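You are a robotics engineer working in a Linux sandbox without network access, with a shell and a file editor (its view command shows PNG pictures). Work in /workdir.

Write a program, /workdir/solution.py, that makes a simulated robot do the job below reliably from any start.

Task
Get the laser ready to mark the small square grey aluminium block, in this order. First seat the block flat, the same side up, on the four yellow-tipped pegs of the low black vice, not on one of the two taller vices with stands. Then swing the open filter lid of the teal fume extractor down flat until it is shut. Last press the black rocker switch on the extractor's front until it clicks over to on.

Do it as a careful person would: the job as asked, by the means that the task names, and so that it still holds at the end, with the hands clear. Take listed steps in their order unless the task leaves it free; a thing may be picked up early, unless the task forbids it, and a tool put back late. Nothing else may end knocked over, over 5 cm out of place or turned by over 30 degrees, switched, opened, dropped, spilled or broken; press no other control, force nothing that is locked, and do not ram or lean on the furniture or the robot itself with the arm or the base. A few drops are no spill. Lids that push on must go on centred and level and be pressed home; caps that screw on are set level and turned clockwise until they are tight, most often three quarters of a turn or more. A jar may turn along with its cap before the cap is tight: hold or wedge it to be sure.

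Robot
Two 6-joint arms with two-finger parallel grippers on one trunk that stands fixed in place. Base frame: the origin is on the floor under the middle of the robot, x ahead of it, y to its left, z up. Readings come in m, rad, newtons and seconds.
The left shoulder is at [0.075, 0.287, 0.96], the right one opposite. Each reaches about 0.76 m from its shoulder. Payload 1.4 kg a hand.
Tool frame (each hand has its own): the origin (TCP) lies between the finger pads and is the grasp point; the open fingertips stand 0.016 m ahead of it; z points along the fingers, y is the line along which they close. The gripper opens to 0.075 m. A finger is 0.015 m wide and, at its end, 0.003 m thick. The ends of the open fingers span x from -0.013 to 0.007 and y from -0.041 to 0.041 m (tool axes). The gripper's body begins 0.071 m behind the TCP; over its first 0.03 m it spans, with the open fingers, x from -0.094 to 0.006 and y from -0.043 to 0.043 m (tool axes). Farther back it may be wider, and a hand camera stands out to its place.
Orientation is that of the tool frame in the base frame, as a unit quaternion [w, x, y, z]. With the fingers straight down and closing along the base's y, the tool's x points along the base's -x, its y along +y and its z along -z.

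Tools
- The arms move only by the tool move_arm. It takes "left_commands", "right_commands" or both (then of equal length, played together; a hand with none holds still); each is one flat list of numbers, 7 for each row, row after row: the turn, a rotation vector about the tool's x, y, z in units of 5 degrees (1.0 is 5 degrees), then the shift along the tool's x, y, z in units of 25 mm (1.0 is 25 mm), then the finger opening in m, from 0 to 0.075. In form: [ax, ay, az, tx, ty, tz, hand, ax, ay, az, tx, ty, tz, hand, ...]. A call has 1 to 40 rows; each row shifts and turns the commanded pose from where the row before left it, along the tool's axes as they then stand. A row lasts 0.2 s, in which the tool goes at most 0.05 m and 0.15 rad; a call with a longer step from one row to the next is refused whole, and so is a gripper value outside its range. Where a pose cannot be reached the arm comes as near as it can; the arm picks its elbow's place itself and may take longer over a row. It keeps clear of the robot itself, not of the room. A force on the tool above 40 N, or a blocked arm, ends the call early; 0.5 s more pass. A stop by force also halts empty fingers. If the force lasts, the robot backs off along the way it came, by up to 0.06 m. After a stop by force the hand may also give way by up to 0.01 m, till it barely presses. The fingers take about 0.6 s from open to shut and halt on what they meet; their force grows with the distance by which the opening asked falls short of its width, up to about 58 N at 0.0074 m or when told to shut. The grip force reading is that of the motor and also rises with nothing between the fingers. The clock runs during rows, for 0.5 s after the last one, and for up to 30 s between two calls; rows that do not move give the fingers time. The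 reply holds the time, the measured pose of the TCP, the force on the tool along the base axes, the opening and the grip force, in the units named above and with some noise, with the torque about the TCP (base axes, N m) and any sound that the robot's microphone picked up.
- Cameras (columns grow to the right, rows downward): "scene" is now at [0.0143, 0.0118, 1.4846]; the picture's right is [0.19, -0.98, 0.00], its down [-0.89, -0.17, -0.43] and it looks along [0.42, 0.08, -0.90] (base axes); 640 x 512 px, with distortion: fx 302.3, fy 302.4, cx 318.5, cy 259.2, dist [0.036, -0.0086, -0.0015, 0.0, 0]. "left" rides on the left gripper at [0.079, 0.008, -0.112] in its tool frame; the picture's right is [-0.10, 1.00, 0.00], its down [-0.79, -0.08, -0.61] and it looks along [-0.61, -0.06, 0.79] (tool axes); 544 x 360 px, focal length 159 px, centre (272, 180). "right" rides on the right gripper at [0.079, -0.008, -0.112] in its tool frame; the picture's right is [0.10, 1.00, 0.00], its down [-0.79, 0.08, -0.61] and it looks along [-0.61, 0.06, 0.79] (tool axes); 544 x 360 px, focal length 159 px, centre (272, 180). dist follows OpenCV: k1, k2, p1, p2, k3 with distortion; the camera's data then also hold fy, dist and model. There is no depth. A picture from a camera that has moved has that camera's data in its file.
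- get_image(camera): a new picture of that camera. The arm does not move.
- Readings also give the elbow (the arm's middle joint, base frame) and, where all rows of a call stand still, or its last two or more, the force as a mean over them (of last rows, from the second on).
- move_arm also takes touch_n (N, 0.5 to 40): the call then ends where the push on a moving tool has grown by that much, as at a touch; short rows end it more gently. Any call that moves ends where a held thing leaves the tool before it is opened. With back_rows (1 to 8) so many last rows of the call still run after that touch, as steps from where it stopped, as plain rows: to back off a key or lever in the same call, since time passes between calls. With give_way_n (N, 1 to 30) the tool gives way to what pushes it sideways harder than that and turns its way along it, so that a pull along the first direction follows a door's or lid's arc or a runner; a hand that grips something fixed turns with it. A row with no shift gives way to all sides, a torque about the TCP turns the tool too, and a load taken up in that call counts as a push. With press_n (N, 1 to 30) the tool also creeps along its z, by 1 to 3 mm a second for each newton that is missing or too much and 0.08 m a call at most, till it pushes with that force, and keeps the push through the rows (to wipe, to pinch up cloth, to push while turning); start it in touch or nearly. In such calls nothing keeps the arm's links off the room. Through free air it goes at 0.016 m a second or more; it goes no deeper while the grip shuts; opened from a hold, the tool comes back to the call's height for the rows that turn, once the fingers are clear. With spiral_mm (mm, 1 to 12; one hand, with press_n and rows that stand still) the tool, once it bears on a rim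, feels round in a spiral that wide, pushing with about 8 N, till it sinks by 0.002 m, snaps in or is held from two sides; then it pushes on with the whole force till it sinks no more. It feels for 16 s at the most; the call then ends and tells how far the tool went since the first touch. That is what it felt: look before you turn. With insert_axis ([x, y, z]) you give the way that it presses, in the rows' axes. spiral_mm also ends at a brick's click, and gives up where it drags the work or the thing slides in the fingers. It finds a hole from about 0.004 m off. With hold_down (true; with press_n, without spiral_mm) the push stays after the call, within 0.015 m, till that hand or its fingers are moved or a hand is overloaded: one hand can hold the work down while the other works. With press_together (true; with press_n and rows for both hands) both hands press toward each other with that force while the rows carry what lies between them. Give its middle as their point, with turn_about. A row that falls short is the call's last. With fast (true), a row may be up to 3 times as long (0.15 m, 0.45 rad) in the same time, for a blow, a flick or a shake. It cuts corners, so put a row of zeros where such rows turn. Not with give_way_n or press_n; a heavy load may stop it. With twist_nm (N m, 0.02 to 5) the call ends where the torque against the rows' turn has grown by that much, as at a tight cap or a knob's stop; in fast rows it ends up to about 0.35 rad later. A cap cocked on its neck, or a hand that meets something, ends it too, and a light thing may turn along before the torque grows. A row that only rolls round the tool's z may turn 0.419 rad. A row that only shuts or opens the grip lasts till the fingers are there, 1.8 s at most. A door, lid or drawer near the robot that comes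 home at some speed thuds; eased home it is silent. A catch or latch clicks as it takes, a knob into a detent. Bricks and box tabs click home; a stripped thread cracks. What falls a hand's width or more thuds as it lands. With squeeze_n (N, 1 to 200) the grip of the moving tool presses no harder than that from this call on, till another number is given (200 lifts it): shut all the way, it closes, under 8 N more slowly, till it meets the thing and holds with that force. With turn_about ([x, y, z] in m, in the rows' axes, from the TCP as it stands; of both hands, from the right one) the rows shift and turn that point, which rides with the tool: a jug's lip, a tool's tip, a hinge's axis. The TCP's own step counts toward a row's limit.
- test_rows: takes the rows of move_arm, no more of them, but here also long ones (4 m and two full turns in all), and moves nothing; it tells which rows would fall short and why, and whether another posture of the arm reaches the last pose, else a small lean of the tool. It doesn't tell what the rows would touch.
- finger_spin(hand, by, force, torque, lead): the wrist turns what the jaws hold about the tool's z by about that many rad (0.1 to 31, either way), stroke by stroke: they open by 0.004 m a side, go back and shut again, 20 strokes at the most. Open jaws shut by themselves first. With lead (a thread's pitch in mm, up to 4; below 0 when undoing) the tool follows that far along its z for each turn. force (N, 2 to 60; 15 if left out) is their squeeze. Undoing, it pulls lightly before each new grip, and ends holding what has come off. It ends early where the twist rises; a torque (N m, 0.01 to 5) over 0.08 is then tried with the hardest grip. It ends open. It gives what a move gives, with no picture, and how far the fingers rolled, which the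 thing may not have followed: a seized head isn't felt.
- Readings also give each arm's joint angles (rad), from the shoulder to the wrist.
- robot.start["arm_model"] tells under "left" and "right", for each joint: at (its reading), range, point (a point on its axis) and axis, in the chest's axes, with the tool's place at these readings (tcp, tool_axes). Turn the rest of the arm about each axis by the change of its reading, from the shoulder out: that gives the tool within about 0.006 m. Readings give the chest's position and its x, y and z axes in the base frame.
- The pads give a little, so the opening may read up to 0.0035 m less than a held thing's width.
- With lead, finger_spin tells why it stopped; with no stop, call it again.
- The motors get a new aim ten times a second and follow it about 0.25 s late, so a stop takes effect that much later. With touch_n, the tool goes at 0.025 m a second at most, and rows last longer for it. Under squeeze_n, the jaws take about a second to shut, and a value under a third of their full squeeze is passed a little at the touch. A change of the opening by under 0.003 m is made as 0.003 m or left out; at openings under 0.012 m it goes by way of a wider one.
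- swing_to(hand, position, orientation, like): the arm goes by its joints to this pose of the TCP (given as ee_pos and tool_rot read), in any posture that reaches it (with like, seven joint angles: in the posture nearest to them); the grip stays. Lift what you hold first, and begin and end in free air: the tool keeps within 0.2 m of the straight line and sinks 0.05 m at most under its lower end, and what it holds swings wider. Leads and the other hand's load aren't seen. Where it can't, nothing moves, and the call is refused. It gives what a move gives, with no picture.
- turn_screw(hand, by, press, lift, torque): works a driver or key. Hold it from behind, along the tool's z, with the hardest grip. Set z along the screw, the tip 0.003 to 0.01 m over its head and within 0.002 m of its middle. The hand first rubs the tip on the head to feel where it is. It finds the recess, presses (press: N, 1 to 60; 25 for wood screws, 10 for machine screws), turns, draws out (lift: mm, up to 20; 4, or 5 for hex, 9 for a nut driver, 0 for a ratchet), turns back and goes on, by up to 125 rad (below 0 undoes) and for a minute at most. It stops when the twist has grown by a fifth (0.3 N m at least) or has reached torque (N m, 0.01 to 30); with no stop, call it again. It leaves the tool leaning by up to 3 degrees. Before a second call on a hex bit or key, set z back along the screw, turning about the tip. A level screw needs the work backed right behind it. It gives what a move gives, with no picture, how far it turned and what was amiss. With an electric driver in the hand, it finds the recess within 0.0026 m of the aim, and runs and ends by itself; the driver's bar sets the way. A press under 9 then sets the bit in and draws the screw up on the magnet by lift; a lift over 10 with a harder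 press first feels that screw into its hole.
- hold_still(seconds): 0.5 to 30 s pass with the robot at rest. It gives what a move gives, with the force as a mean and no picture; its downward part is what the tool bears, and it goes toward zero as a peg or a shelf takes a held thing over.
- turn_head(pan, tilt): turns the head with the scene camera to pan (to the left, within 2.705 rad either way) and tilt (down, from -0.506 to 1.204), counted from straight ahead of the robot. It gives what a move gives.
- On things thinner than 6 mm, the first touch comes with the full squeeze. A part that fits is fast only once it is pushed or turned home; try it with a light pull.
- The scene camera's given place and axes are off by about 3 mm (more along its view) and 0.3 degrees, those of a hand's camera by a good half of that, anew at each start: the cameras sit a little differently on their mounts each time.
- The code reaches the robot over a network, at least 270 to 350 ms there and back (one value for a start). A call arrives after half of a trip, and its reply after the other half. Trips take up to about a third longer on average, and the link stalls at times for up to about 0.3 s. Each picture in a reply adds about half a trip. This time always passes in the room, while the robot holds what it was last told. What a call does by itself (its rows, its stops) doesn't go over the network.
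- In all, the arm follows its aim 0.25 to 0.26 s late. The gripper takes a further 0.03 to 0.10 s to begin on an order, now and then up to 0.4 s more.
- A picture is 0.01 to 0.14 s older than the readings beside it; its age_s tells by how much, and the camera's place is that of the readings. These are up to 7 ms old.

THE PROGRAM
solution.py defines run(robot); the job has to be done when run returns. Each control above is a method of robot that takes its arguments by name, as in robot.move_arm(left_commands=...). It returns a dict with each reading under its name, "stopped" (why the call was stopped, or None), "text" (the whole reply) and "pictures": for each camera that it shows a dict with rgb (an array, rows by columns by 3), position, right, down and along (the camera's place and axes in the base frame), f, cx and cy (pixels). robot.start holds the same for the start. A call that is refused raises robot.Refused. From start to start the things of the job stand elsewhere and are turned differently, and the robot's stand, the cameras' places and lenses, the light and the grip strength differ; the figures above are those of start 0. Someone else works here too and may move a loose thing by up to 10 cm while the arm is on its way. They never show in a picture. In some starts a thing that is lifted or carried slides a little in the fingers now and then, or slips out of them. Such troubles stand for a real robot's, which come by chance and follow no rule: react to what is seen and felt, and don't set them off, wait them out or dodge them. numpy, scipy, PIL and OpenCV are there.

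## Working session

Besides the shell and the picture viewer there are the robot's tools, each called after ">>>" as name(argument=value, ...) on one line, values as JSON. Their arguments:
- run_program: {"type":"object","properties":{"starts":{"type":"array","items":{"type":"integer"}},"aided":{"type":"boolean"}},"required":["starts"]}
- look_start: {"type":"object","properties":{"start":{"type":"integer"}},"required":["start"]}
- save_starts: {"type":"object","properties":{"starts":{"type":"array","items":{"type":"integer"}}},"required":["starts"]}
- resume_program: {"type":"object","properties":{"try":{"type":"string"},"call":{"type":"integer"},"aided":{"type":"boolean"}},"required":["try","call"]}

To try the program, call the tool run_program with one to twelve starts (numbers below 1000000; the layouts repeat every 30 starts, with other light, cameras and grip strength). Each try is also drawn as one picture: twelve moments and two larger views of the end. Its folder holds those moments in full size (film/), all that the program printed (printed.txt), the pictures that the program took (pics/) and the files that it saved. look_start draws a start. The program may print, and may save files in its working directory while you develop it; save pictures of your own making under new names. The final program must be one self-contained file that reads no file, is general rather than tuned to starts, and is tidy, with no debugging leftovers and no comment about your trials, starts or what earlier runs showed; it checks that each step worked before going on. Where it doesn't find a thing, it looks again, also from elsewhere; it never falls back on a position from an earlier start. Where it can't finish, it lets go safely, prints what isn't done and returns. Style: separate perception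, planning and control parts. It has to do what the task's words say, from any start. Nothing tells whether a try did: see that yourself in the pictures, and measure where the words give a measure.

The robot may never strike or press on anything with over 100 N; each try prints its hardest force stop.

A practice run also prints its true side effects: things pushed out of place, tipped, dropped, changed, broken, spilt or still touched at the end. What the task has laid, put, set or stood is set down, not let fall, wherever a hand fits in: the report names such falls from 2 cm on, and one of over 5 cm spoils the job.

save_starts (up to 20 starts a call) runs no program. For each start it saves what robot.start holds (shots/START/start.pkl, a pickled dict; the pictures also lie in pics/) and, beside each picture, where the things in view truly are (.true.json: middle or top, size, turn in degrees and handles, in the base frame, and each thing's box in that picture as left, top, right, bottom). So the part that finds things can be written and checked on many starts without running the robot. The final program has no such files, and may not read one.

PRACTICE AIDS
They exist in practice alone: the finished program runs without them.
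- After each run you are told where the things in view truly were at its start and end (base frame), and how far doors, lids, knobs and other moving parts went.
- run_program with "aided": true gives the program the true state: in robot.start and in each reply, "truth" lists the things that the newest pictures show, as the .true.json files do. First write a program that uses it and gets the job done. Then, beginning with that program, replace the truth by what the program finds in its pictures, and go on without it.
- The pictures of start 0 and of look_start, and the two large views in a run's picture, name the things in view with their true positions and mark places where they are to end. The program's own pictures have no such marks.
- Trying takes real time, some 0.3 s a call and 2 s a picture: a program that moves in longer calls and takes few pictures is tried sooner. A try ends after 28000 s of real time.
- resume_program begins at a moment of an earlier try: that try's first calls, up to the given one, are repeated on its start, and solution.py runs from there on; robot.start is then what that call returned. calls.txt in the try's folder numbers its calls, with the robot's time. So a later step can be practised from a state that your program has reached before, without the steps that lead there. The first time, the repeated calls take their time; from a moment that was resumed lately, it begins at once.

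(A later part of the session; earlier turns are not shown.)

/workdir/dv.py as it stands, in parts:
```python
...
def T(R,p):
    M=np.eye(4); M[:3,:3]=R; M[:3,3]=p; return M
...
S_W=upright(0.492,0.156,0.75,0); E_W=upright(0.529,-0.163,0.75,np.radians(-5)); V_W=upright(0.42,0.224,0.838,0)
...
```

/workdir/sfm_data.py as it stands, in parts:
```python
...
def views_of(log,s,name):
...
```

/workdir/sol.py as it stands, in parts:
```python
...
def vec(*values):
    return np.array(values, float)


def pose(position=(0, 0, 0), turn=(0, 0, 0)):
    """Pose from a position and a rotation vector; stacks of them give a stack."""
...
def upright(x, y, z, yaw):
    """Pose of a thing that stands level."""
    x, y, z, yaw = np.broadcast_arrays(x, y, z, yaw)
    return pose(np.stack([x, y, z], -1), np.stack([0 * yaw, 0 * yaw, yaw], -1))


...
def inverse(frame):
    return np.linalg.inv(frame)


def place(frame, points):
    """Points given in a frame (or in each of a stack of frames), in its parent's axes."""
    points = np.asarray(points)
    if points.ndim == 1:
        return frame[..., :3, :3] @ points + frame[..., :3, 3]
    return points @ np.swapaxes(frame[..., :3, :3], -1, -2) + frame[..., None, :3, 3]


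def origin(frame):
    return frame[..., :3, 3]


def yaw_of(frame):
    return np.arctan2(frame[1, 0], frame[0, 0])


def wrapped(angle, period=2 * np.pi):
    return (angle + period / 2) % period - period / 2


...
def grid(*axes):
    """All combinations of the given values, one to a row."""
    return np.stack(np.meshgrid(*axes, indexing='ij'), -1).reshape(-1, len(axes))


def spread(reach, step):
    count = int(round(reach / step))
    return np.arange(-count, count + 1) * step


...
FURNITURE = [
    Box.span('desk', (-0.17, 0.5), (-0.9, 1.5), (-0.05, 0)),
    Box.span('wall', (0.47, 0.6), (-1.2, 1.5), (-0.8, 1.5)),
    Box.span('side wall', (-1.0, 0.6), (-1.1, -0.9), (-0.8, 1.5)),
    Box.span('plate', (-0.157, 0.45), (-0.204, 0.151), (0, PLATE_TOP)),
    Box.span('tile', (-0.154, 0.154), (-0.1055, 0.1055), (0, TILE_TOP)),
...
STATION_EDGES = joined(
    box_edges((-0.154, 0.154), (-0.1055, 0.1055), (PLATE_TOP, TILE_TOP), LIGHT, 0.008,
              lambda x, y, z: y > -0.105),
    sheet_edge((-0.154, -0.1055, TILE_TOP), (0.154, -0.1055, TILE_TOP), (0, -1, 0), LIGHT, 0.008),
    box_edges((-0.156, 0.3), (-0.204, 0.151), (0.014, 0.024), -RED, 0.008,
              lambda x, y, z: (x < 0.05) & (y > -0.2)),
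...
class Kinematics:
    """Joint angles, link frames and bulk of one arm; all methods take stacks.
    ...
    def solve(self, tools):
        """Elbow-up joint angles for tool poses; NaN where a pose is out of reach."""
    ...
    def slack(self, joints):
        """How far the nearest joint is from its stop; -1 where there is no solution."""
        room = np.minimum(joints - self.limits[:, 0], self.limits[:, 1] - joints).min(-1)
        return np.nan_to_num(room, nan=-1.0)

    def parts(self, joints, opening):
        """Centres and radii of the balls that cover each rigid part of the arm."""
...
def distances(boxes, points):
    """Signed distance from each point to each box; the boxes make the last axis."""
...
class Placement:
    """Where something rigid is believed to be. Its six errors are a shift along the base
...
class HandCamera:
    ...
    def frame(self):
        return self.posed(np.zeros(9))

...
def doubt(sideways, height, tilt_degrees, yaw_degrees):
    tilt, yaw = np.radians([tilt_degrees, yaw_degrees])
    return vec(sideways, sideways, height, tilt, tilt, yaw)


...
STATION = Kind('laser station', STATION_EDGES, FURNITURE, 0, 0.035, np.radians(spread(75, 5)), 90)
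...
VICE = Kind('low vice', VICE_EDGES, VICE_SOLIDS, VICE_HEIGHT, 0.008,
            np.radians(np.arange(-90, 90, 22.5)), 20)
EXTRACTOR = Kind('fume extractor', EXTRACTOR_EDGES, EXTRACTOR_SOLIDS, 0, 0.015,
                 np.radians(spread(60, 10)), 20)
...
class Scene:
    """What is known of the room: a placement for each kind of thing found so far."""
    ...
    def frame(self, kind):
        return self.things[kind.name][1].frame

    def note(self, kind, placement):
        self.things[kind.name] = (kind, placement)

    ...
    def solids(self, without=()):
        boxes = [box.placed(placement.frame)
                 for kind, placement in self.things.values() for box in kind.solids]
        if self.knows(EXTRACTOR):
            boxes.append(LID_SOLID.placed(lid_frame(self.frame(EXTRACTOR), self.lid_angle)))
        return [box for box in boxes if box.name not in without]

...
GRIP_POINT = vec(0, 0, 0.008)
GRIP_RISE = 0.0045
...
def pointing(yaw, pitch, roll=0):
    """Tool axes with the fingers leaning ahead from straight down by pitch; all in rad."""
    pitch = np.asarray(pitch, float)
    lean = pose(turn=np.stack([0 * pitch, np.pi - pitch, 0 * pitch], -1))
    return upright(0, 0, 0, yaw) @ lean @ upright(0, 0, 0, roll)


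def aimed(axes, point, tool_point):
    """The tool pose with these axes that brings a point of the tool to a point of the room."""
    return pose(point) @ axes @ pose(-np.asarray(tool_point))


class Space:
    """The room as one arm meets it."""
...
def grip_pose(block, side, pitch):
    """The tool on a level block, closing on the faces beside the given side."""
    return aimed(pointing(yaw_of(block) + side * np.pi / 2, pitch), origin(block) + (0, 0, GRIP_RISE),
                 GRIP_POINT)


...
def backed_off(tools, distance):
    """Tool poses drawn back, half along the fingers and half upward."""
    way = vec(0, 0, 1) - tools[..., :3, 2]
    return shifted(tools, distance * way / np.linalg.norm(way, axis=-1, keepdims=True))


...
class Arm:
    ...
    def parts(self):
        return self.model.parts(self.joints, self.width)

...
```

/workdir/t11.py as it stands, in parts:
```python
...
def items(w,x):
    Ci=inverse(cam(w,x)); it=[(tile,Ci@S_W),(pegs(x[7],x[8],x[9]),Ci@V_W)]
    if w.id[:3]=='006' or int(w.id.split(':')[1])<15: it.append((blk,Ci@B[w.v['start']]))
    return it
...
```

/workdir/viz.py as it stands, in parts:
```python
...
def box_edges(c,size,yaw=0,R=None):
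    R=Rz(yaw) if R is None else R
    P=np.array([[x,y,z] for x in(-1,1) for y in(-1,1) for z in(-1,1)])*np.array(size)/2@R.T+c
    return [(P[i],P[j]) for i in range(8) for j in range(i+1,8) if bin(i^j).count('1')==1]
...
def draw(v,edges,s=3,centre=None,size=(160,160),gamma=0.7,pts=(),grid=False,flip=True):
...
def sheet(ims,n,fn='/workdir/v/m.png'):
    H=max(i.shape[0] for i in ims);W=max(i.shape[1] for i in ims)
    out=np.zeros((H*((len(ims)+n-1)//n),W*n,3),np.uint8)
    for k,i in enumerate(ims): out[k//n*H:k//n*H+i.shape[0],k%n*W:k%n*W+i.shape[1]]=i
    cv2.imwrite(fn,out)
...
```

View /workdir/v/m.png

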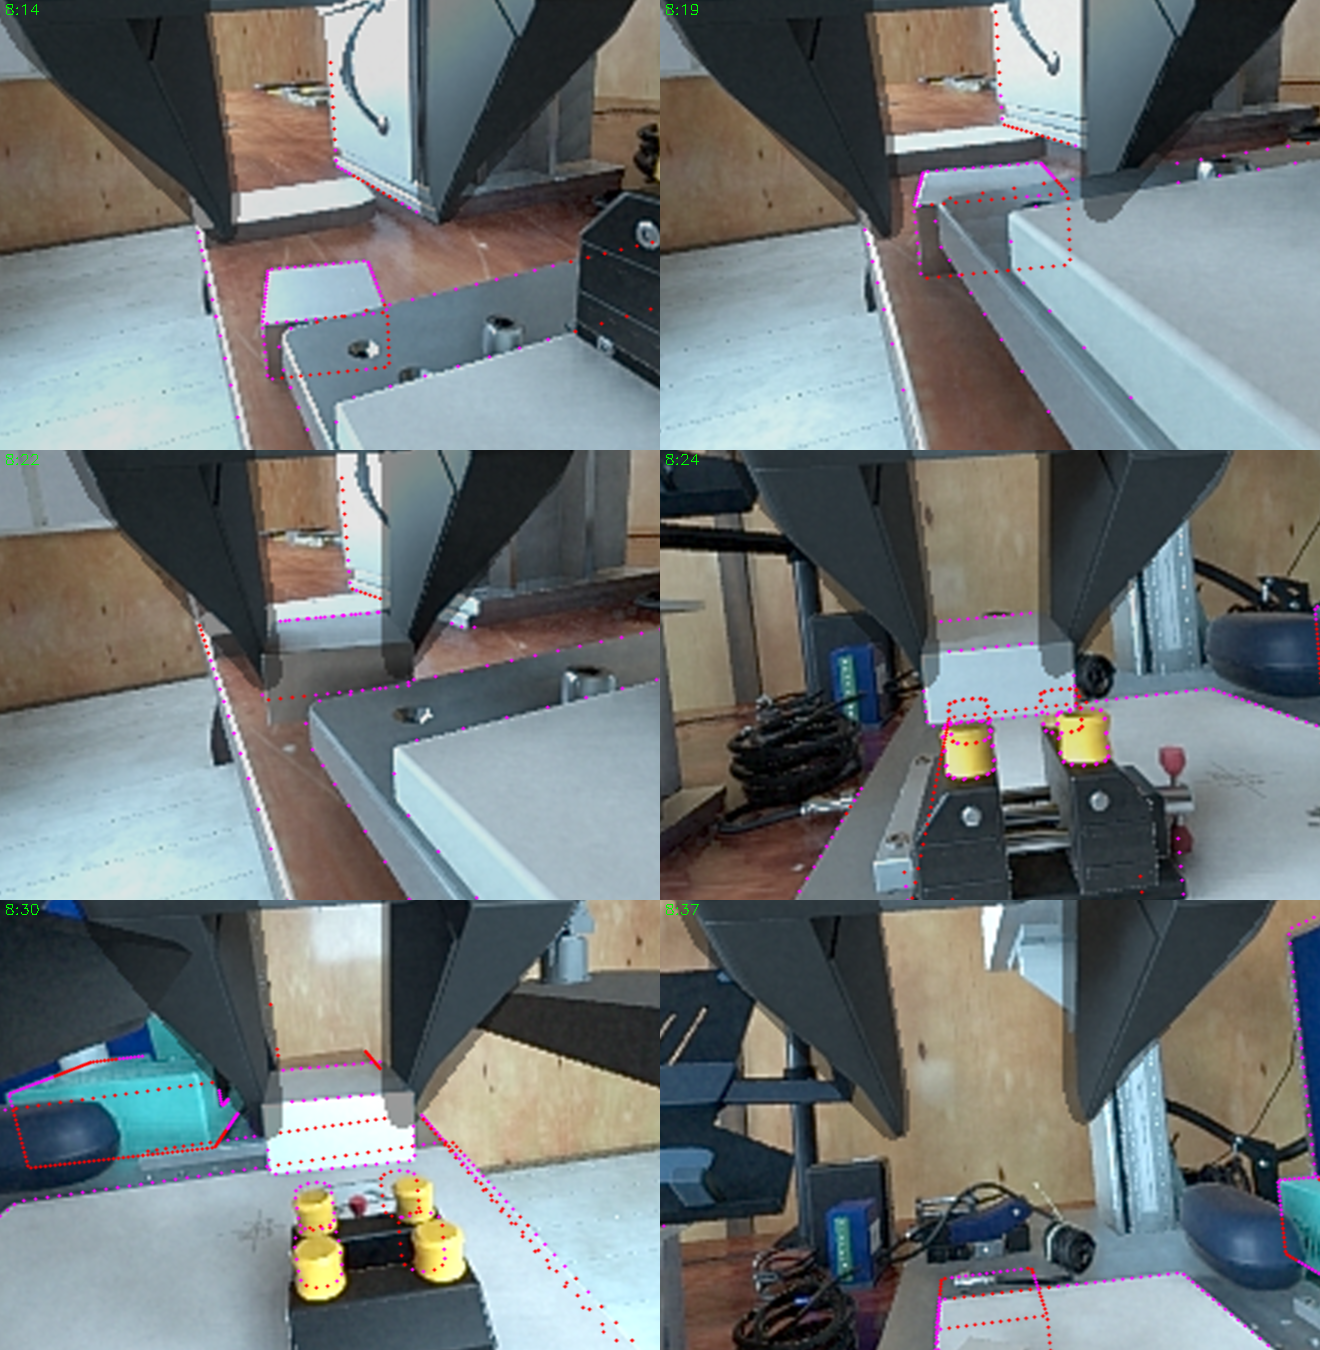

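```bash
cd /workdir; cat > t22.py <<'E'
from dv import *
def things(s,c): return json.load(open(f'shots/{s}/pics/000_{c}.true.json'))['things']
np.set_printoptions(linewidth=220,precision=1,suppress=True)
def world(s):
    st=pickle.load(open(f'shots/{s}/start.pkl','rb')); v=views_of([st],s,'')[0]; W=T(v['W'],v['t'])
    sc=Scene(); sc.note(STATION,Placement(W@S_W,doubt(1e-4,1e-4,.01,.01))); sc.note(VICE,Placement(W@V_W,doubt(1e-3,1e-4,.01,.01))); sc.note(EXTRACTOR,Placement(W@E_W,doubt(1e-3,1e-4,.01,.01)))
    B=[t for c in('scene','left','right') for t in things(s,c) if t['name']=='aluminium block'][0]
    return st,W,sc,upright(*B['centre'],np.radians(B['yaw']))
FAR={'a':(np.array([[0,0,3.]]),np.array([0.01]))}
if __name__=='__main__':
  for s in [0,1,2,4,9,14,28,27]:
    st,W,sc,B=world(s); k=Kinematics('left',st)
    pitches=np.radians(np.arange(0,66,5)); sides=np.arange(4)[:,None]
    def cramp(frame,op): return sum(Space(k,sc.solids(),FAR,op).cramp(backed_off(grip_pose(frame,sides,pitches),w)) for w in(0,.025,.05))
    seat=sc.frame(VICE)@pose((0,0,.01))
    print('start',s,'block W',(inverse(W)@B)[:2,3]*1000,'yaw %.0f'%np.degrees(yaw_of(inverse(W)@B)))
    print('  seat ',cramp(seat,.056).min(0).clip(0,999),cramp(seat,.056).argmin(0))
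    c=np.min([cramp(B,o)+12*np.exp(-(o/2-.02)/.004) for o in(.048,.052,.058,.064)],0)
    for i in range(4):
        if np.isfinite(c[i]).any(): print('  side %4.0f'%np.degrees(wrapped(yaw_of(inverse(W)@B)+i*np.pi/2)),c[i].clip(0,999))
E
python t22.py
```

```text
start 0 block W [358. 334.] yaw 75
  seat  [247.1 140.6  99.5  37.9   3.    6.7  50.9   9.9   0.7   0.5   0.5   0.5   0.6   0.8] [0 1 1 0 3 3 0 0 0 0 0 0 0 0]
  side   75 [999.  666.7 267.4  99.9  38.6  15.3   5.4   2.6   4.7  16.3  39.3  52.7 691.6 999. ]
  side -105 [ 17.4  46.4 107.3 266.  999.  999.  999.  999.  999.  999.  999.  999.  999.  999. ]
  side  -15 [999.  999.  999.   42.3  11.3  10.6  10.5  10.5  10.7  11.   11.6  13.  999.  999. ]
start 1 block W [399. 334.] yaw -88
  seat  [249.1 140.8  98.8  30.4   3.1   7.3  33.2   7.4   0.7   0.5   0.4   0.4   0.4   0.5] [0 1 1 0 3 3 0 0 0 0 0 0 0 0]
  side  -88 [999. 999. 999. 999. 999. 999. 999. 999. 999. 999. 999. 999. 999. 999.]
  side    2 [999.  999.  999.  999.  999.  171.3  14.6  12.7  12.8  13.1  13.6  14.6  16.3  20.2]
  side   92 [999. 999. 999. 999. 999. 999. 999. 999. 999. 999. 999. 999. 999. 999.]
start 2 block W [457. 371.] yaw 6
  seat  [249.1 140.8  98.8  30.4   3.1   7.3  33.3   7.4   0.7   0.5   0.4   0.4   0.4   0.5] [0 1 1 0 3 3 0 0 0 0 0 0 0 0]
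  side    6 [999.  999.  999.  999.  999.  999.  999.  999.  560.9  80.4  25.3  16.   33.4  51. ]
  side   96 [999. 999. 999. 999. 999. 999. 999. 999. 999. 999. 999. 999. 999. 999.]
  side  -84 [999. 999. 999. 999. 999. 999. 999. 999. 999. 999. 999. 999. 999. 999.]
start 4 block W [454. 357.] yaw -161
  seat  [260.2 145.6  96.9  22.9   3.6   6.7   5.6   2.1   0.6   0.5   0.4   0.4   0.5   0.5] [0 1 1 0 3 0 0 0 0 0 0 0 0 0]
  side  -71 [999. 999. 999. 999. 999. 999. 999. 999. 999. 999. 999. 999. 999. 999.]
  side   19 [999.  999.  999.  999.  999.  999.  999.  999.  511.1  90.2  19.   15.6  91.8 151.1]
  side  109 [999. 999. 999. 999. 999. 999. 999. 999. 999. 999. 999. 999. 999. 999.]
start 9 block W [469. 364.] yaw 78
  seat  [206.3 140.4 106.3  39.6   2.7   5.   33.4  17.8   0.8   0.5   0.4   0.4   0.4   0.4] [1 1 1 3 3 3 3 0 0 0 0 0 0 0]
  side   78 [999. 999. 999. 999. 999. 999. 999. 999. 999. 999. 999. 999. 999. 999.]
  side -102 [999. 999. 999. 999. 999. 999. 999. 999. 999. 999. 999. 999. 999. 999.]
  side  -12 [999.  999.  999.  999.  999.  999.  999.  999.  999.  338.3 111.5  75.  805.2 999. ]
start 14 block W [497.1 376. ] yaw -166
  seat  [999.  999.  999.  999.  999.  999.    1.9   1.    0.5   0.5   0.4   0.4   0.4   0.4] [0 0 0 0 0 0 0 0 0 0 0 0 0 0]
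  side   14 [999.  999.  999.  999.  999.  999.  999.  999.  999.  999.  999.  392.9 999.  999. ]
start 28 block W [489.3 330.1] yaw -7
  seat  [999.  999.  999.  999.  999.  999.  999.  999.    0.6   0.5   0.4   0.4   0.4   0.4] [0 0 0 0 0 0 0 0 0 0 0 0 0 0]
  side   -7 [999. 999. 999. 999. 999. 999. 999. 999. 999. 999. 999. 999. 999. 999.]
start 27 block W [360. 356.] yaw -83
  seat  [260.2 145.7  96.9  22.9   3.6   6.7   5.6   2.1   0.6   0.5   0.4   0.4   0.5   0.5] [0 1 1 0 3 0 0 0 0 0 0 0 0 0]
  side  -83 [718.1 408.3 222.2 122.2  66.4  44.   34.2 999.  999.  999.  999.  999.  999.  999. ]
  side    7 [999.  999.  999.   28.1   2.1   1.7   1.7   1.7   1.8   1.9   2.1   2.5   3.1   5.5]
  side   97 [ 15.1  28.7  86.  170.2 339.8 617.6 999.  999.  374.1 344.1 999.  999.  999.  999. ]
```

```bash
cd /workdir; cat > t23.py <<'E'
from t22 import *
names=None
def limit(k,sp,tool,n=3):
    q=k.solve(tool); parts=k.parts(q,sp.opening); out=[]
    for nme,(c,r) in parts.items():
        d=distances(sp.boxes,c)-r[:,None]; 
        for j in np.argsort(d.min(0))[:2]: out.append((d[:,j].min(),nme,sp.boxes[j].name))
    return ' '.join('%s/%s %.0f'%(a,b,g*1000) for g,a,b in sorted(out)[:n])+' slack %.2f'%k.slack(q)
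if __name__=='__main__':
  for s in range(30):
    st,W,sc,B=world(s); k=Kinematics('left',st); BW=inverse(W)@B
    side,turn,pitch,off=grid(np.arange(4),np.radians(spread(20,5)),np.radians(np.arange(10,76,5)),(0,.005,.01)).T
    yaw=yaw_of(B)+side*np.pi/2+turn
    pts=origin(B)+np.c_[-off*np.cos(yaw),-off*np.sin(yaw),0*off+GRIP_RISE]
    tools=aimed(pointing(yaw,pitch),pts,GRIP_POINT)
    sp=Space(k,sc.solids(),FAR,0.058)
    c=sp.cramp(tools); 
    res=[]
    for m in ((turn==0)&(off==0),turn==0,off>=0):
        i=np.where(m,c+np.abs(turn)*3+off*100,np.inf).argmin(); res.append('%6.1f y%4.0f t%3.0f p%2.0f o%2.0f'%(min(c[i],999),np.degrees(wrapped(yaw[i]-yaw_of(W))),np.degrees(turn[i]),np.degrees(pitch[i]),off[i]*1000))
    print('%2d'%s,BW[:2,3]*1000,'%3.0f'%np.degrees(wrapped(yaw_of(BW),np.pi/2)),'|'.join(res),limit(k,sp,tools[i]))
E
python t23.py
```

```text
 0 [358. 334.] -15    1.6 y  75 t  0 p35 o 0|   1.6 y  75 t  0 p35 o 0|   1.6 y  75 t  0 p35 o 0 thumb/plate 5 finger/desk 5 thumb/desk 5 slack 0.69
 1 [399. 334.]   2   17.4 y   2 t  0 p35 o 0|  17.4 y   2 t  0 p35 o 0|   7.4 y -18 t-20 p35 o10 thumb/plate -4 finger/desk 5 thumb/desk 5 slack 0.76
 2 [457. 371.]   6   14.2 y   6 t  0 p55 o 0|   2.3 y   6 t  0 p55 o10|   2.3 y   6 t  0 p55 o10 finger/locker 3 camera/desk 5 finger/desk 6 slack 0.66
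 3 [393. 389.]  40    0.7 y  40 t  0 p50 o 0|   0.7 y  40 t  0 p50 o 0|   0.7 y  40 t  0 p50 o 0 finger/desk 5 thumb/desk 5 finger/plastic block 15 slack 0.41
 4 [454. 357.]  19    5.3 y  19 t  0 p50 o 0|   2.0 y  19 t  0 p50 o10|   1.8 y  14 t -5 p50 o 5 thumb/plate 4 finger/desk 5 thumb/desk 5 slack 0.77
 5 [414. 347.]   7    2.0 y   7 t  0 p40 o 0|   2.0 y   7 t  0 p40 o 0|   2.0 y   7 t  0 p40 o 0 thumb/plate 2 finger/desk 5 thumb/desk 5 slack 0.51
 6 [376. 367.] -21    0.7 y -21 t  0 p55 o 0|   0.7 y -21 t  0 p55 o 0|   0.7 y -21 t  0 p55 o 0 finger/desk 6 thumb/desk 6 finger/plastic block 23 slack 0.49
 7 [396. 376.]   3    0.7 y   3 t  0 p40 o 0|   0.7 y   3 t  0 p40 o 0|   0.7 y   3 t  0 p40 o 0 finger/desk 5 thumb/desk 5 finger/plastic block 24 slack 0.44
 8 [412. 343.]  12    3.8 y  12 t  0 p40 o 0|   3.8 y  12 t  0 p40 o 0|   3.8 y  12 t  0 p40 o 0 thumb/plate -2 finger/desk 5 thumb/desk 5 slack 0.51
 9 [469. 364.] -12   39.9 y -12 t  0 p50 o 0|  33.3 y -12 t  0 p50 o 5|   5.5 y   8 t 20 p50 o10 finger/locker -4 finger/desk 5 thumb/desk 5 slack 0.77
10 [416. 364.]   0    1.0 y   0 t  0 p45 o 0|   1.0 y   0 t  0 p45 o 0|   1.0 y   0 t  0 p45 o 0 finger/desk 5 thumb/desk 5 finger/locker 12 slack 0.23
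11 [357. 385.]  13    0.7 y  13 t  0 p35 o 0|   0.7 y  13 t  0 p35 o 0|   0.7 y  13 t  0 p35 o 0 finger/desk 5 thumb/desk 5 finger/plastic block 16 slack 0.41
12 [447. 372.]   8    2.4 y   8 t  0 p55 o 0|   1.3 y   8 t  0 p55 o 5|   1.3 y   8 t  0 p55 o 5 finger/desk 6 thumb/desk 6 finger/locker 9 slack 0.70
13 [382. 397.]   6    1.3 y   6 t  0 p35 o 0|   1.3 y   6 t  0 p35 o 0|   1.3 y   6 t  0 p35 o 0 finger/plastic block 4 finger/desk 5 thumb/desk 5 slack 0.69
14 [497.1 376. ]  14  113.5 y  14 t  0 p55 o 0|  70.0 y  14 t  0 p55 o10|  62.6 y  19 t  5 p55 o10 camera/plate -11 camera/desk -10 finger/locker -9 slack 0.81
15 [360. 374.]  23    0.7 y  23 t  0 p30 o 0|   0.7 y  23 t  0 p30 o 0|   0.7 y  23 t  0 p30 o 0 finger/desk 5 thumb/desk 5 thumb/plate 24 slack 0.49
16 [393. 364.]  -2    0.7 y  -2 t  0 p45 o 0|   0.7 y  -2 t  0 p45 o 0|   0.7 y  -2 t  0 p45 o 0 finger/desk 5 thumb/desk 5 thumb/plate 16 slack 0.47
17 [345. 386.] -14    0.7 y  76 t  0 p35 o 0|   0.7 y  76 t  0 p35 o 0|   0.7 y  76 t  0 p35 o 0 thumb/desk 5 finger/desk 7 camera/tile 18 slack 0.63
18 [351. 382.]  15    1.2 y  15 t  0 p35 o 0|   1.2 y  15 t  0 p35 o 0|   1.2 y  15 t  0 p35 o 0 finger/desk 5 thumb/desk 5 finger/plastic block 19 slack 0.15
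19 [458. 349.]  16    8.2 y  16 t  0 p50 o 0|   3.6 y  16 t  0 p50 o10|   2.9 y   6 t-10 p50 o 0 thumb/plate 1 finger/desk 5 thumb/desk 5 slack 0.55
20 [375. 334.] -30    3.7 y  60 t  0 p35 o 0|   3.7 y  60 t  0 p35 o 0|   1.2 y -50 t-20 p65 o 5 thumb/plate 3 finger/desk 6 thumb/desk 6 slack 0.45
21 [371. 393.]  43    0.7 y  43 t  0 p45 o 0|   0.7 y  43 t  0 p45 o 0|   0.7 y  43 t  0 p45 o 0 finger/desk 5 thumb/desk 5 finger/plastic block 12 slack 0.38
22 [387. 373.] -44    0.7 y -44 t  0 p55 o 0|   0.7 y -44 t  0 p55 o 0|   0.7 y -44 t  0 p55 o 0 finger/desk 6 thumb/desk 6 finger/plastic block 18 slack 0.58
23 [447. 356.]  25    4.4 y  25 t  0 p50 o 0|   2.7 y  25 t  0 p50 o 5|   1.7 y  15 t-10 p50 o 0 thumb/plate 4 finger/desk 5 thumb/desk 5 slack 0.73
24 [410. 334.]   6   16.9 y   6 t  0 p35 o 0|  16.9 y   6 t  0 p35 o 0|   9.8 y -14 t-20 p35 o10 thumb/plate -5 finger/desk 5 thumb/desk 5 slack 0.58
25 [398. 369.]  35    0.7 y  35 t  0 p45 o 0|   0.7 y  35 t  0 p45 o 0|   0.7 y  35 t  0 p45 o 0 finger/desk 5 thumb/desk 5 thumb/plate 15 slack 0.66
26 [403. 347.]   2    1.9 y   2 t  0 p35 o 0|   1.9 y   2 t  0 p35 o 0|   1.9 y   2 t  0 p35 o 0 thumb/plate 3 finger/desk 5 thumb/desk 5 slack 0.83
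27 [360. 356.]   7    0.9 y   7 t  0 p25 o 0|   0.9 y   7 t  0 p25 o 0|   0.9 y   7 t  0 p25 o 0 finger/desk 5 thumb/desk 5 thumb/plate 11 slack 0.84
28 [489.3 330.1]  -7  999.0 y  -7 t  0 p60 o 0|  74.6 y  -7 t  0 p55 o10|  55.3 y -17 t-10 p55 o10 camera/desk -10 thumb/plate -8 finger/desk 6 slack 0.48
29 [466. 348.]   3    4.0 y   3 t  0 p50 o 0|   3.4 y   3 t  0 p50 o 5|   3.1 y  -2 t -5 p50 o 5 thumb/plate 2 finger/desk 5 thumb/desk 5 slack 0.77
```

```bash
cd /workdir; cat > t24.py <<'E'
from t23 import *
for s in (9,14,28):
    st,W,sc,B=world(s); k=Kinematics('left',st); BW=inverse(W)@B
    print(s,'shoulder W',place(inverse(W),origin(k.mount))*1000)
    y0=yaw_of(W)+wrapped(yaw_of(BW),np.pi/2)
    for off in (0.008,0.018):
      for pitch in (40,45,50,55):
        tool=aimed(pointing(y0,np.radians(pitch)),origin(B)+vec(-off*np.cos(y0),-off*np.sin(y0),GRIP_RISE),GRIP_POINT)
        print('   ',off,pitch,limit(k,Space(k,sc.solids(),FAR,0.052),tool,5))
E
python t24.py; python - <<'E'
import sys; sys.path.insert(0,'/workdir')
import os; os.chdir('/workdir')
from dv import *
ims=[]
for s in (14,28):
    st=pickle.load(open(f'shots/{s}/start.pkl','rb'))
    ims.append(cv2.resize(st['pictures']['scene']['rgb'][...,::-1],None,fx=1.1,fy=1.1))
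sheet(ims,2)
E
```

```text
9 shoulder W [ 10.  350.  960.1]
    0.008 40 wrist/tray clamp -24 finger/locker -9 palm/locker -3 finger/desk 5 thumb/desk 5 slack 0.96
    0.008 45 wrist/tray clamp -6 finger/locker -6 palm/locker -1 finger/desk 5 thumb/desk 5 slack 0.87
    0.008 50 finger/locker -8 palm/locker -3 camera/desk 5 finger/desk 5 thumb/desk 5 slack 0.79
    0.008 55 finger/locker -9 camera/desk -7 palm/locker -3 finger/desk 6 thumb/desk 6 slack 0.73
    0.018 40 wrist/tray clamp -14 finger/locker -6 palm/locker -1 finger/desk 5 thumb/desk 5 slack 0.92
    0.018 45 finger/locker -8 palm/locker -3 wrist/tray clamp 3 finger/desk 5 thumb/desk 5 slack 0.83
    0.018 50 finger/locker -7 palm/locker -2 finger/desk 5 thumb/desk 5 camera/desk 9 slack 0.75
    0.018 55 finger/locker -8 camera/desk -0 palm/locker -0 finger/desk 6 thumb/desk 6 slack 0.68
14 shoulder W [-169.7  204.2  960.1]
    0.008 40 upper arm/board 75 camera/head 157 thumb/head 177 palm/head 179 forearm/head 193 slack -1.00
    0.008 45 upper arm/board 75 camera/head 157 thumb/head 177 palm/head 179 forearm/head 193 slack -1.00
    0.008 50 wrist/tray clamp -14 finger/locker -11 palm/locker -3 camera/desk 3 camera/plate 4 slack 0.73
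    0.008 55 camera/desk -10 finger/locker -9 palm/locker -1 camera/plate 3 wrist/tray clamp 4 slack 0.81
    0.018 40 upper arm/board 75 camera/head 157 thumb/head 177 palm/head 179 forearm/head 193 slack -1.00
    0.018 45 wrist/tray clamp -23 finger/locker -11 palm/locker -3 wrist/tray 5 finger/desk 5 slack 0.60
    0.018 50 finger/locker -9 wrist/tray clamp -5 palm/locker -1 camera/plate 1 camera/desk 3 slack 0.80
    0.018 55 camera/desk -10 finger/locker -7 camera/plate 1 palm/locker 2 finger/desk 6 slack 0.86
28 shoulder W [-219.3  304.5  960. ]
    0.008 40 upper arm/board 75 camera/head 152 thumb/head 173 palm/head 177 upper arm/trunk 191 slack -1.00
    0.008 45 upper arm/board 75 camera/head 150 thumb/head 172 palm/head 176 upper arm/trunk 191 slack -1.00
    0.008 50 upper arm/board 75 camera/head 149 thumb/head 171 palm/head 175 upper arm/trunk 191 slack -1.00
    0.008 55 camera/desk -10 thumb/plate -8 finger/desk 6 thumb/desk 6 wrist/tray clamp 12 slack 0.62
    0.018 40 upper arm/board 75 camera/head 152 thumb/head 173 palm/head 177 upper arm/trunk 191 slack -1.00
    0.018 45 upper arm/board 75 camera/head 151 thumb/head 172 palm/head 176 upper arm/trunk 191 slack -1.00
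    0.018 50 thumb/plate -7 camera/desk 3 wrist/tray clamp 3 finger/desk 5 thumb/desk 5 slack 0.48
    0.018 55 camera/desk -10 thumb/plate -7 finger/desk 6 thumb/desk 6 palm/tray 14 slack 0.73
```

View /workdir/v/m.png

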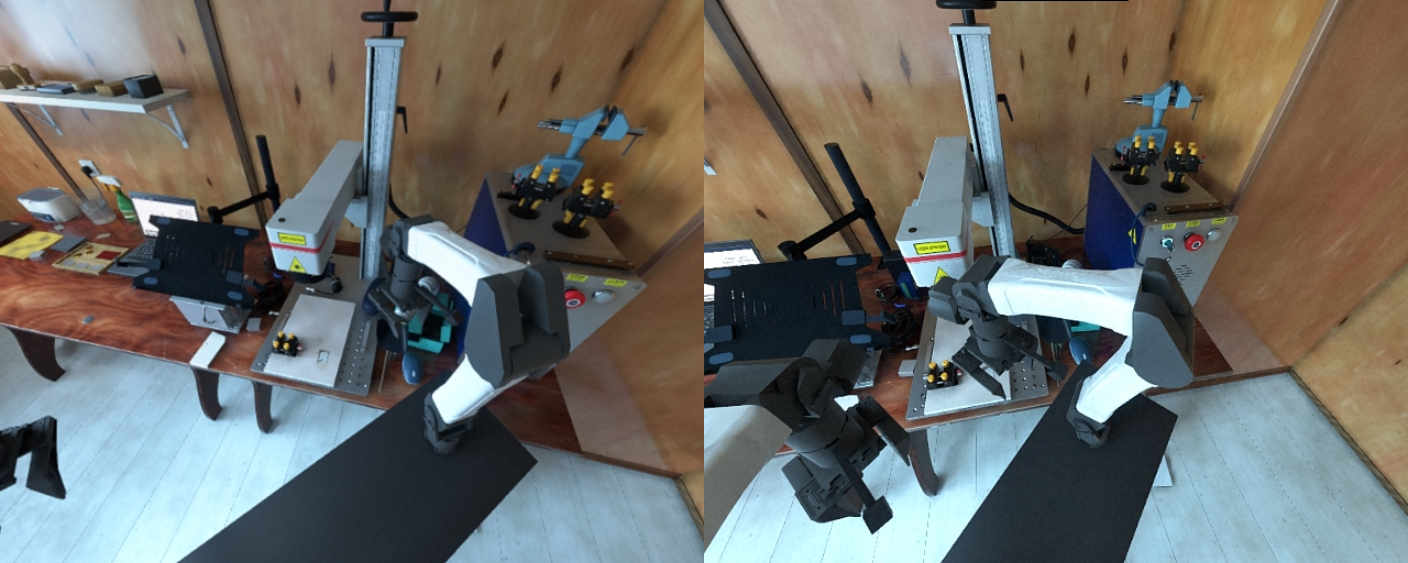

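```bash
cd /workdir; cat > ov.py <<'E'
# helper: posed views from logged runs (pose by station match), overlay of solids
from dv import *
def posed(run,i,S=None):
    d=glob.glob(f'runs/{int(run):03d}_*')[0]; log=pickle.load(open(d+'/log.pkl','rb')); F={f[0]:f for f in pickle.load(open(d+'/fits.pkl','rb'))}
    (c,p),=log[int(i)]['pictures'].items(); st=[Fr for e,Fr,s in F[str(i)][3] if len(e[0])==len(STATION_EDGES.points) or len(e[0])>600][0]
    C=inverse(st)   # camera in station frame
    return dict(id=f'{run}:{i}',cam=c,rgb=p['rgb'],R=C[:3,:3],p=C[:3,3],fx=p['f'],fy=p.get('fy',p['f']),cx=p['cx'],cy=p['cy'],dist=np.array(p.get('dist',[0]*5),float))
def solid_edges(boxes): return [e for b in boxes for e in viz.box_edges(b.frame[:3,3],2*b.half,R=b.frame[:3,:3])]
import viz
if __name__=='__main__':
    E=solid_edges([b for b in FURNITURE if b.name in('locker','locker handle','tray','tray clamp')])
    ims=[draw(posed(r,i),E,s=3,centre=np.array([-0.02,0.24,0.1]),size=(230,210),gamma=0.55) for r,i in[(8,12),(8,14),(8,43),(8,39)]]
    sheet(ims,2)
E
python ov.py
```

```text
(no output)
```

View /workdir/v/m.png

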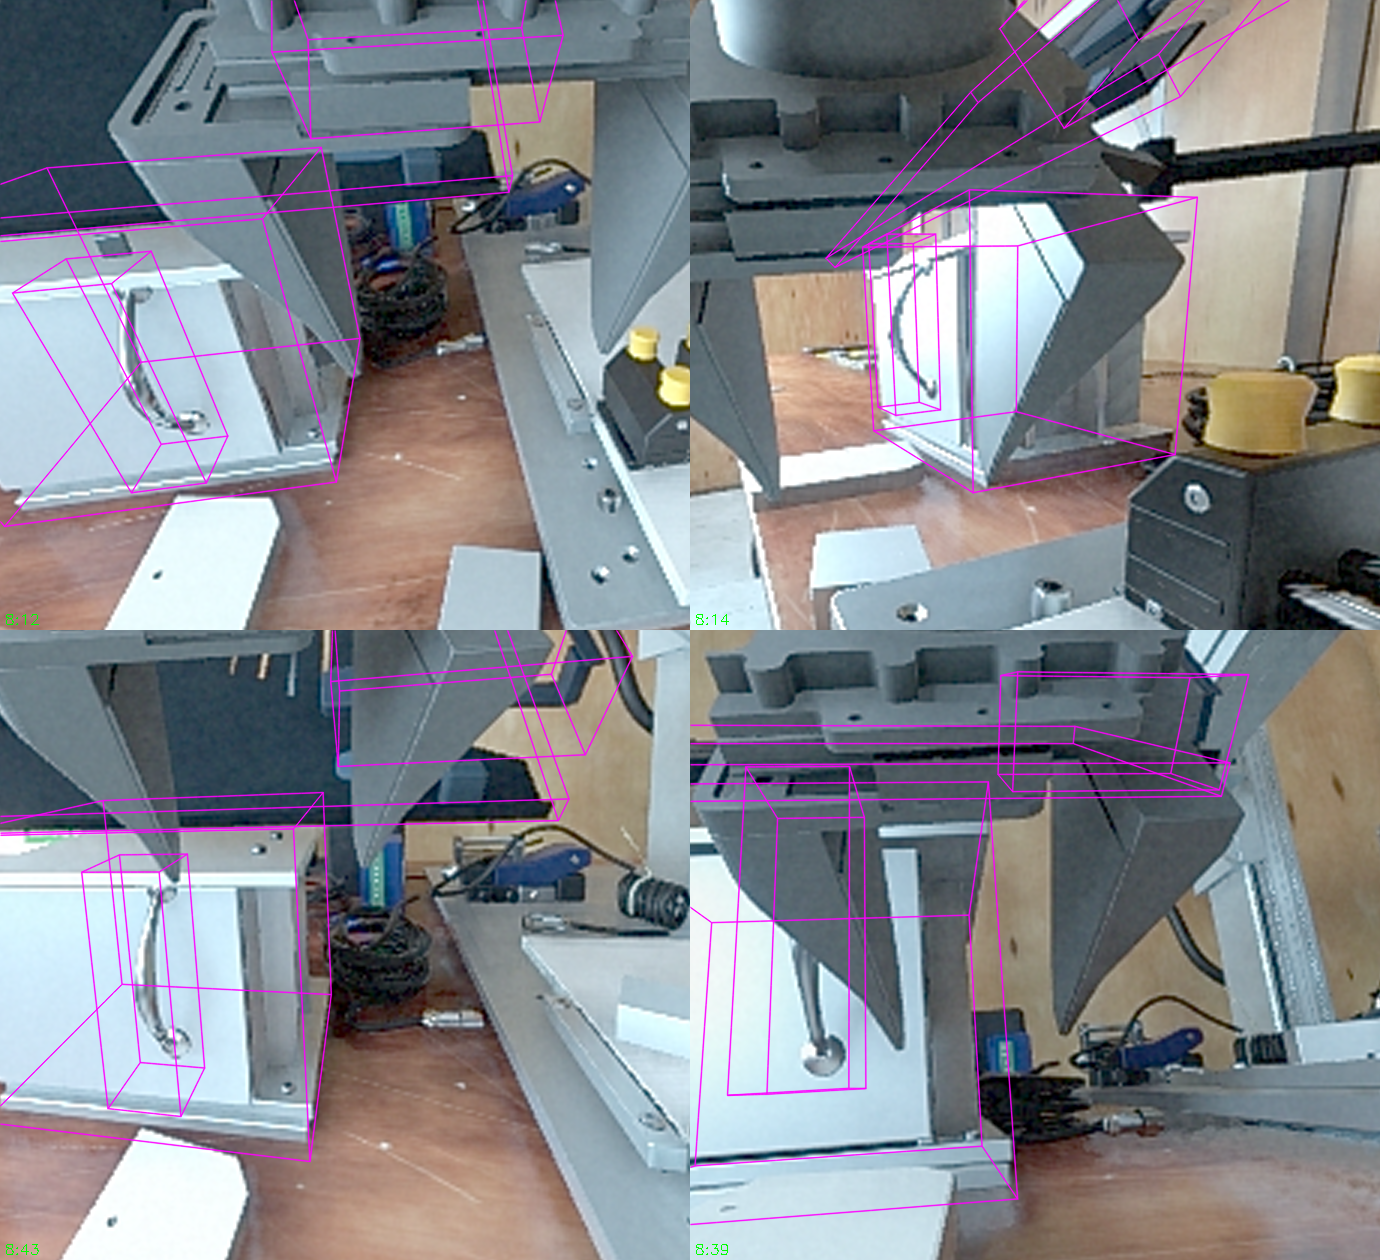

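```bash
cd /workdir; cat > t25.py <<'E'
from ov import *
ims=[draw(posed(r,i),[],s=5,centre=np.array(c),size=(135,135),gamma=0.55,grid=10) for r,i,c in[(8,43,[-0.02,0.27,0.08]),(8,39,[-0.02,0.27,0.07]),(8,12,[-0.02,0.27,0.07]),(7,12,[0.0,0.27,0.07])]]
sheet(ims,2)
E
python t25.py
```

```text
(no output)
```

View /workdir/v/m.png

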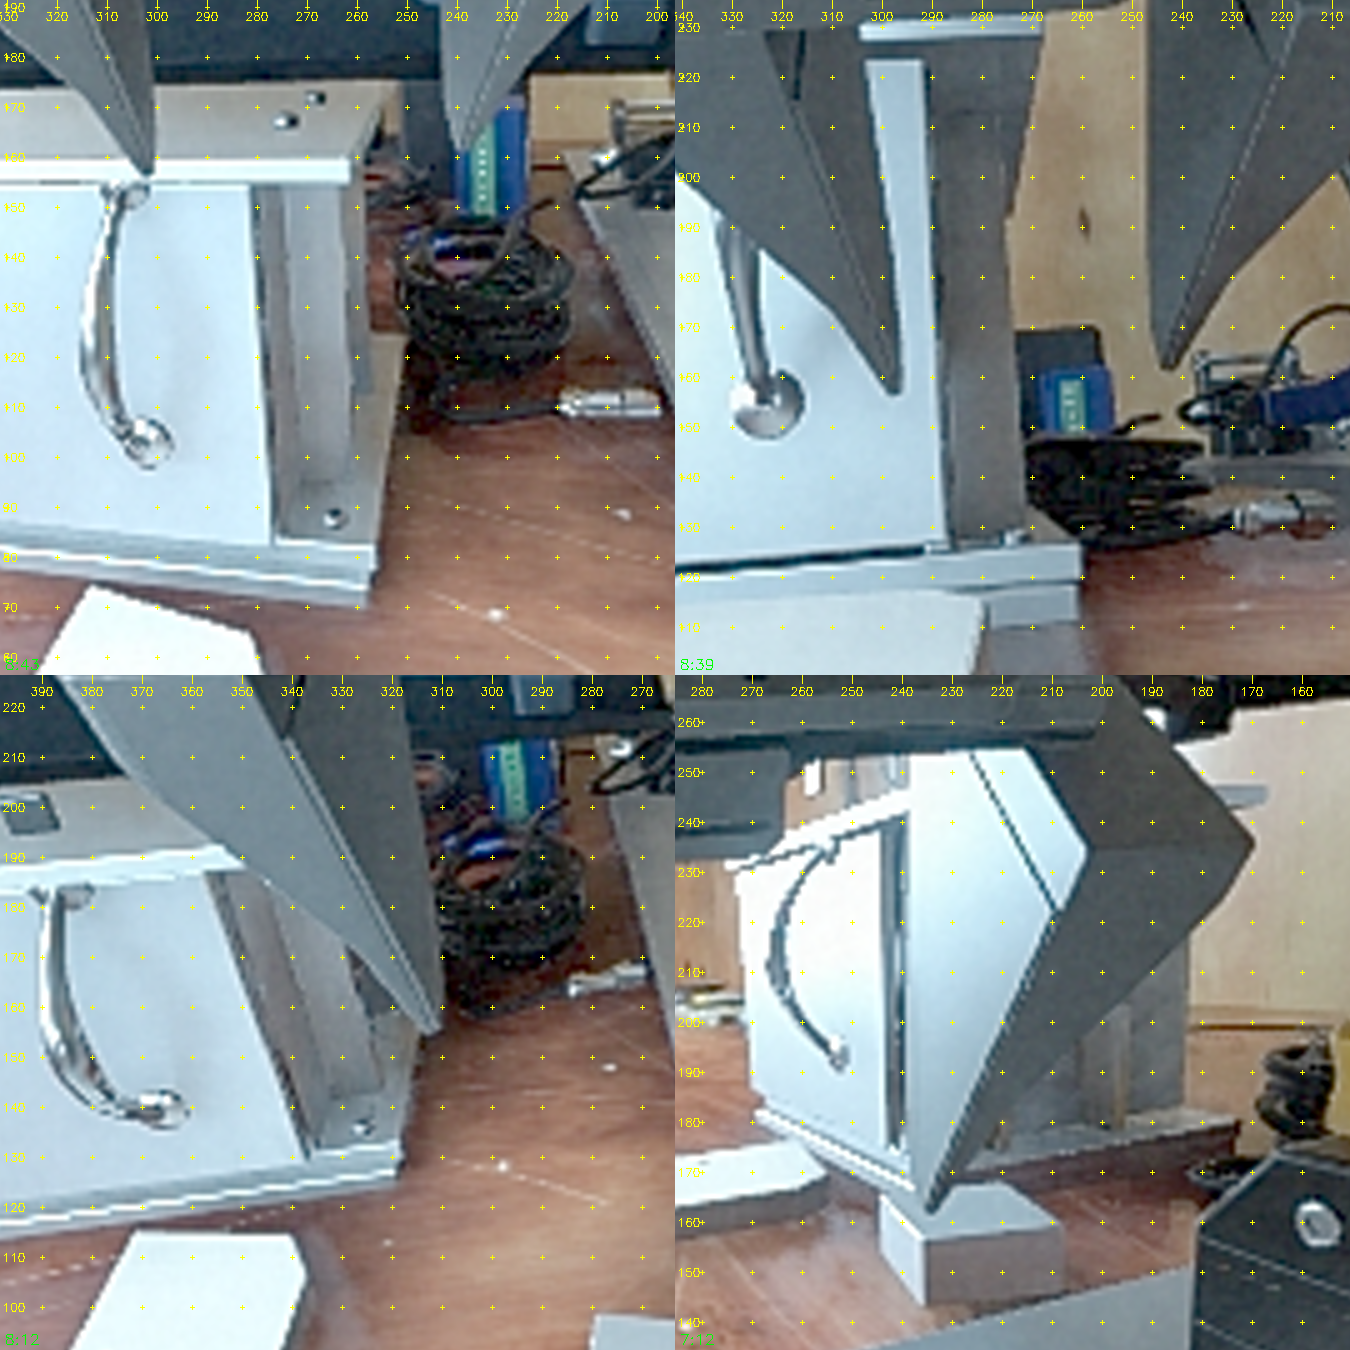

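```bash
cd /workdir; cat > t26.py <<'E'
from ov import *
np.set_printoptions(precision=1,suppress=True)
V=[posed(8,43),posed(8,39),posed(8,12),posed(7,12)]
for n,o in dict(basetop={0:(256.5,82),1:(260.5,126.5),2:(318.5,133)},basebot={0:(258,70),1:(260.5,111.5),2:(319.5,125.5)},toptop={0:(261.5,159.5),1:(268,232)},topbot={0:(261.5,155),1:(268,228)},rib={0:(260.5,94),1:(271.5,132),2:(324,143.5)},door={0:(277,83),1:(287,127),2:(337,129.5)},back={0:(250.5,124),3:(172.5,180)}).items():
    X,r=tri(V,{k:np.array(u,float) for k,u in o.items()}); print(n,X*1000,r)
E
python t26.py
cat > t27.py <<'E'
from ov import *
E=solid_edges([b for b in FURNITURE if b.name in('tray','tray clamp')])
ims=[draw(posed(r,i),e,s=4,centre=np.array([0.0,0.18,0.21]),size=(170,130),gamma=0.5,grid=10 if not e else False) for r,i in[(8,37),(7,36),(8,24)] for e in ([],E)]
sheet(ims,2)
E
python t27.py
```

```text
basetop [-31.9 257.2  17.8] [0.4, 0.1, 0.3]
basebot [-37.1 259.8   3.3] [0.6, 0.9, 0.7]
toptop [-45.9 258.3 142.6] [0.7, 0.7]
topbot [-46.6 258.6 136.7] [0.8, 0.8]
rib [-10.2 267.6  23.1] [1.2, 0.2, 0.9]
door [-37.9 287.3  21. ] [0.6, 0.3, 0.3]
back [103.2 258.1  15.6] [0.3, 0.3]
```

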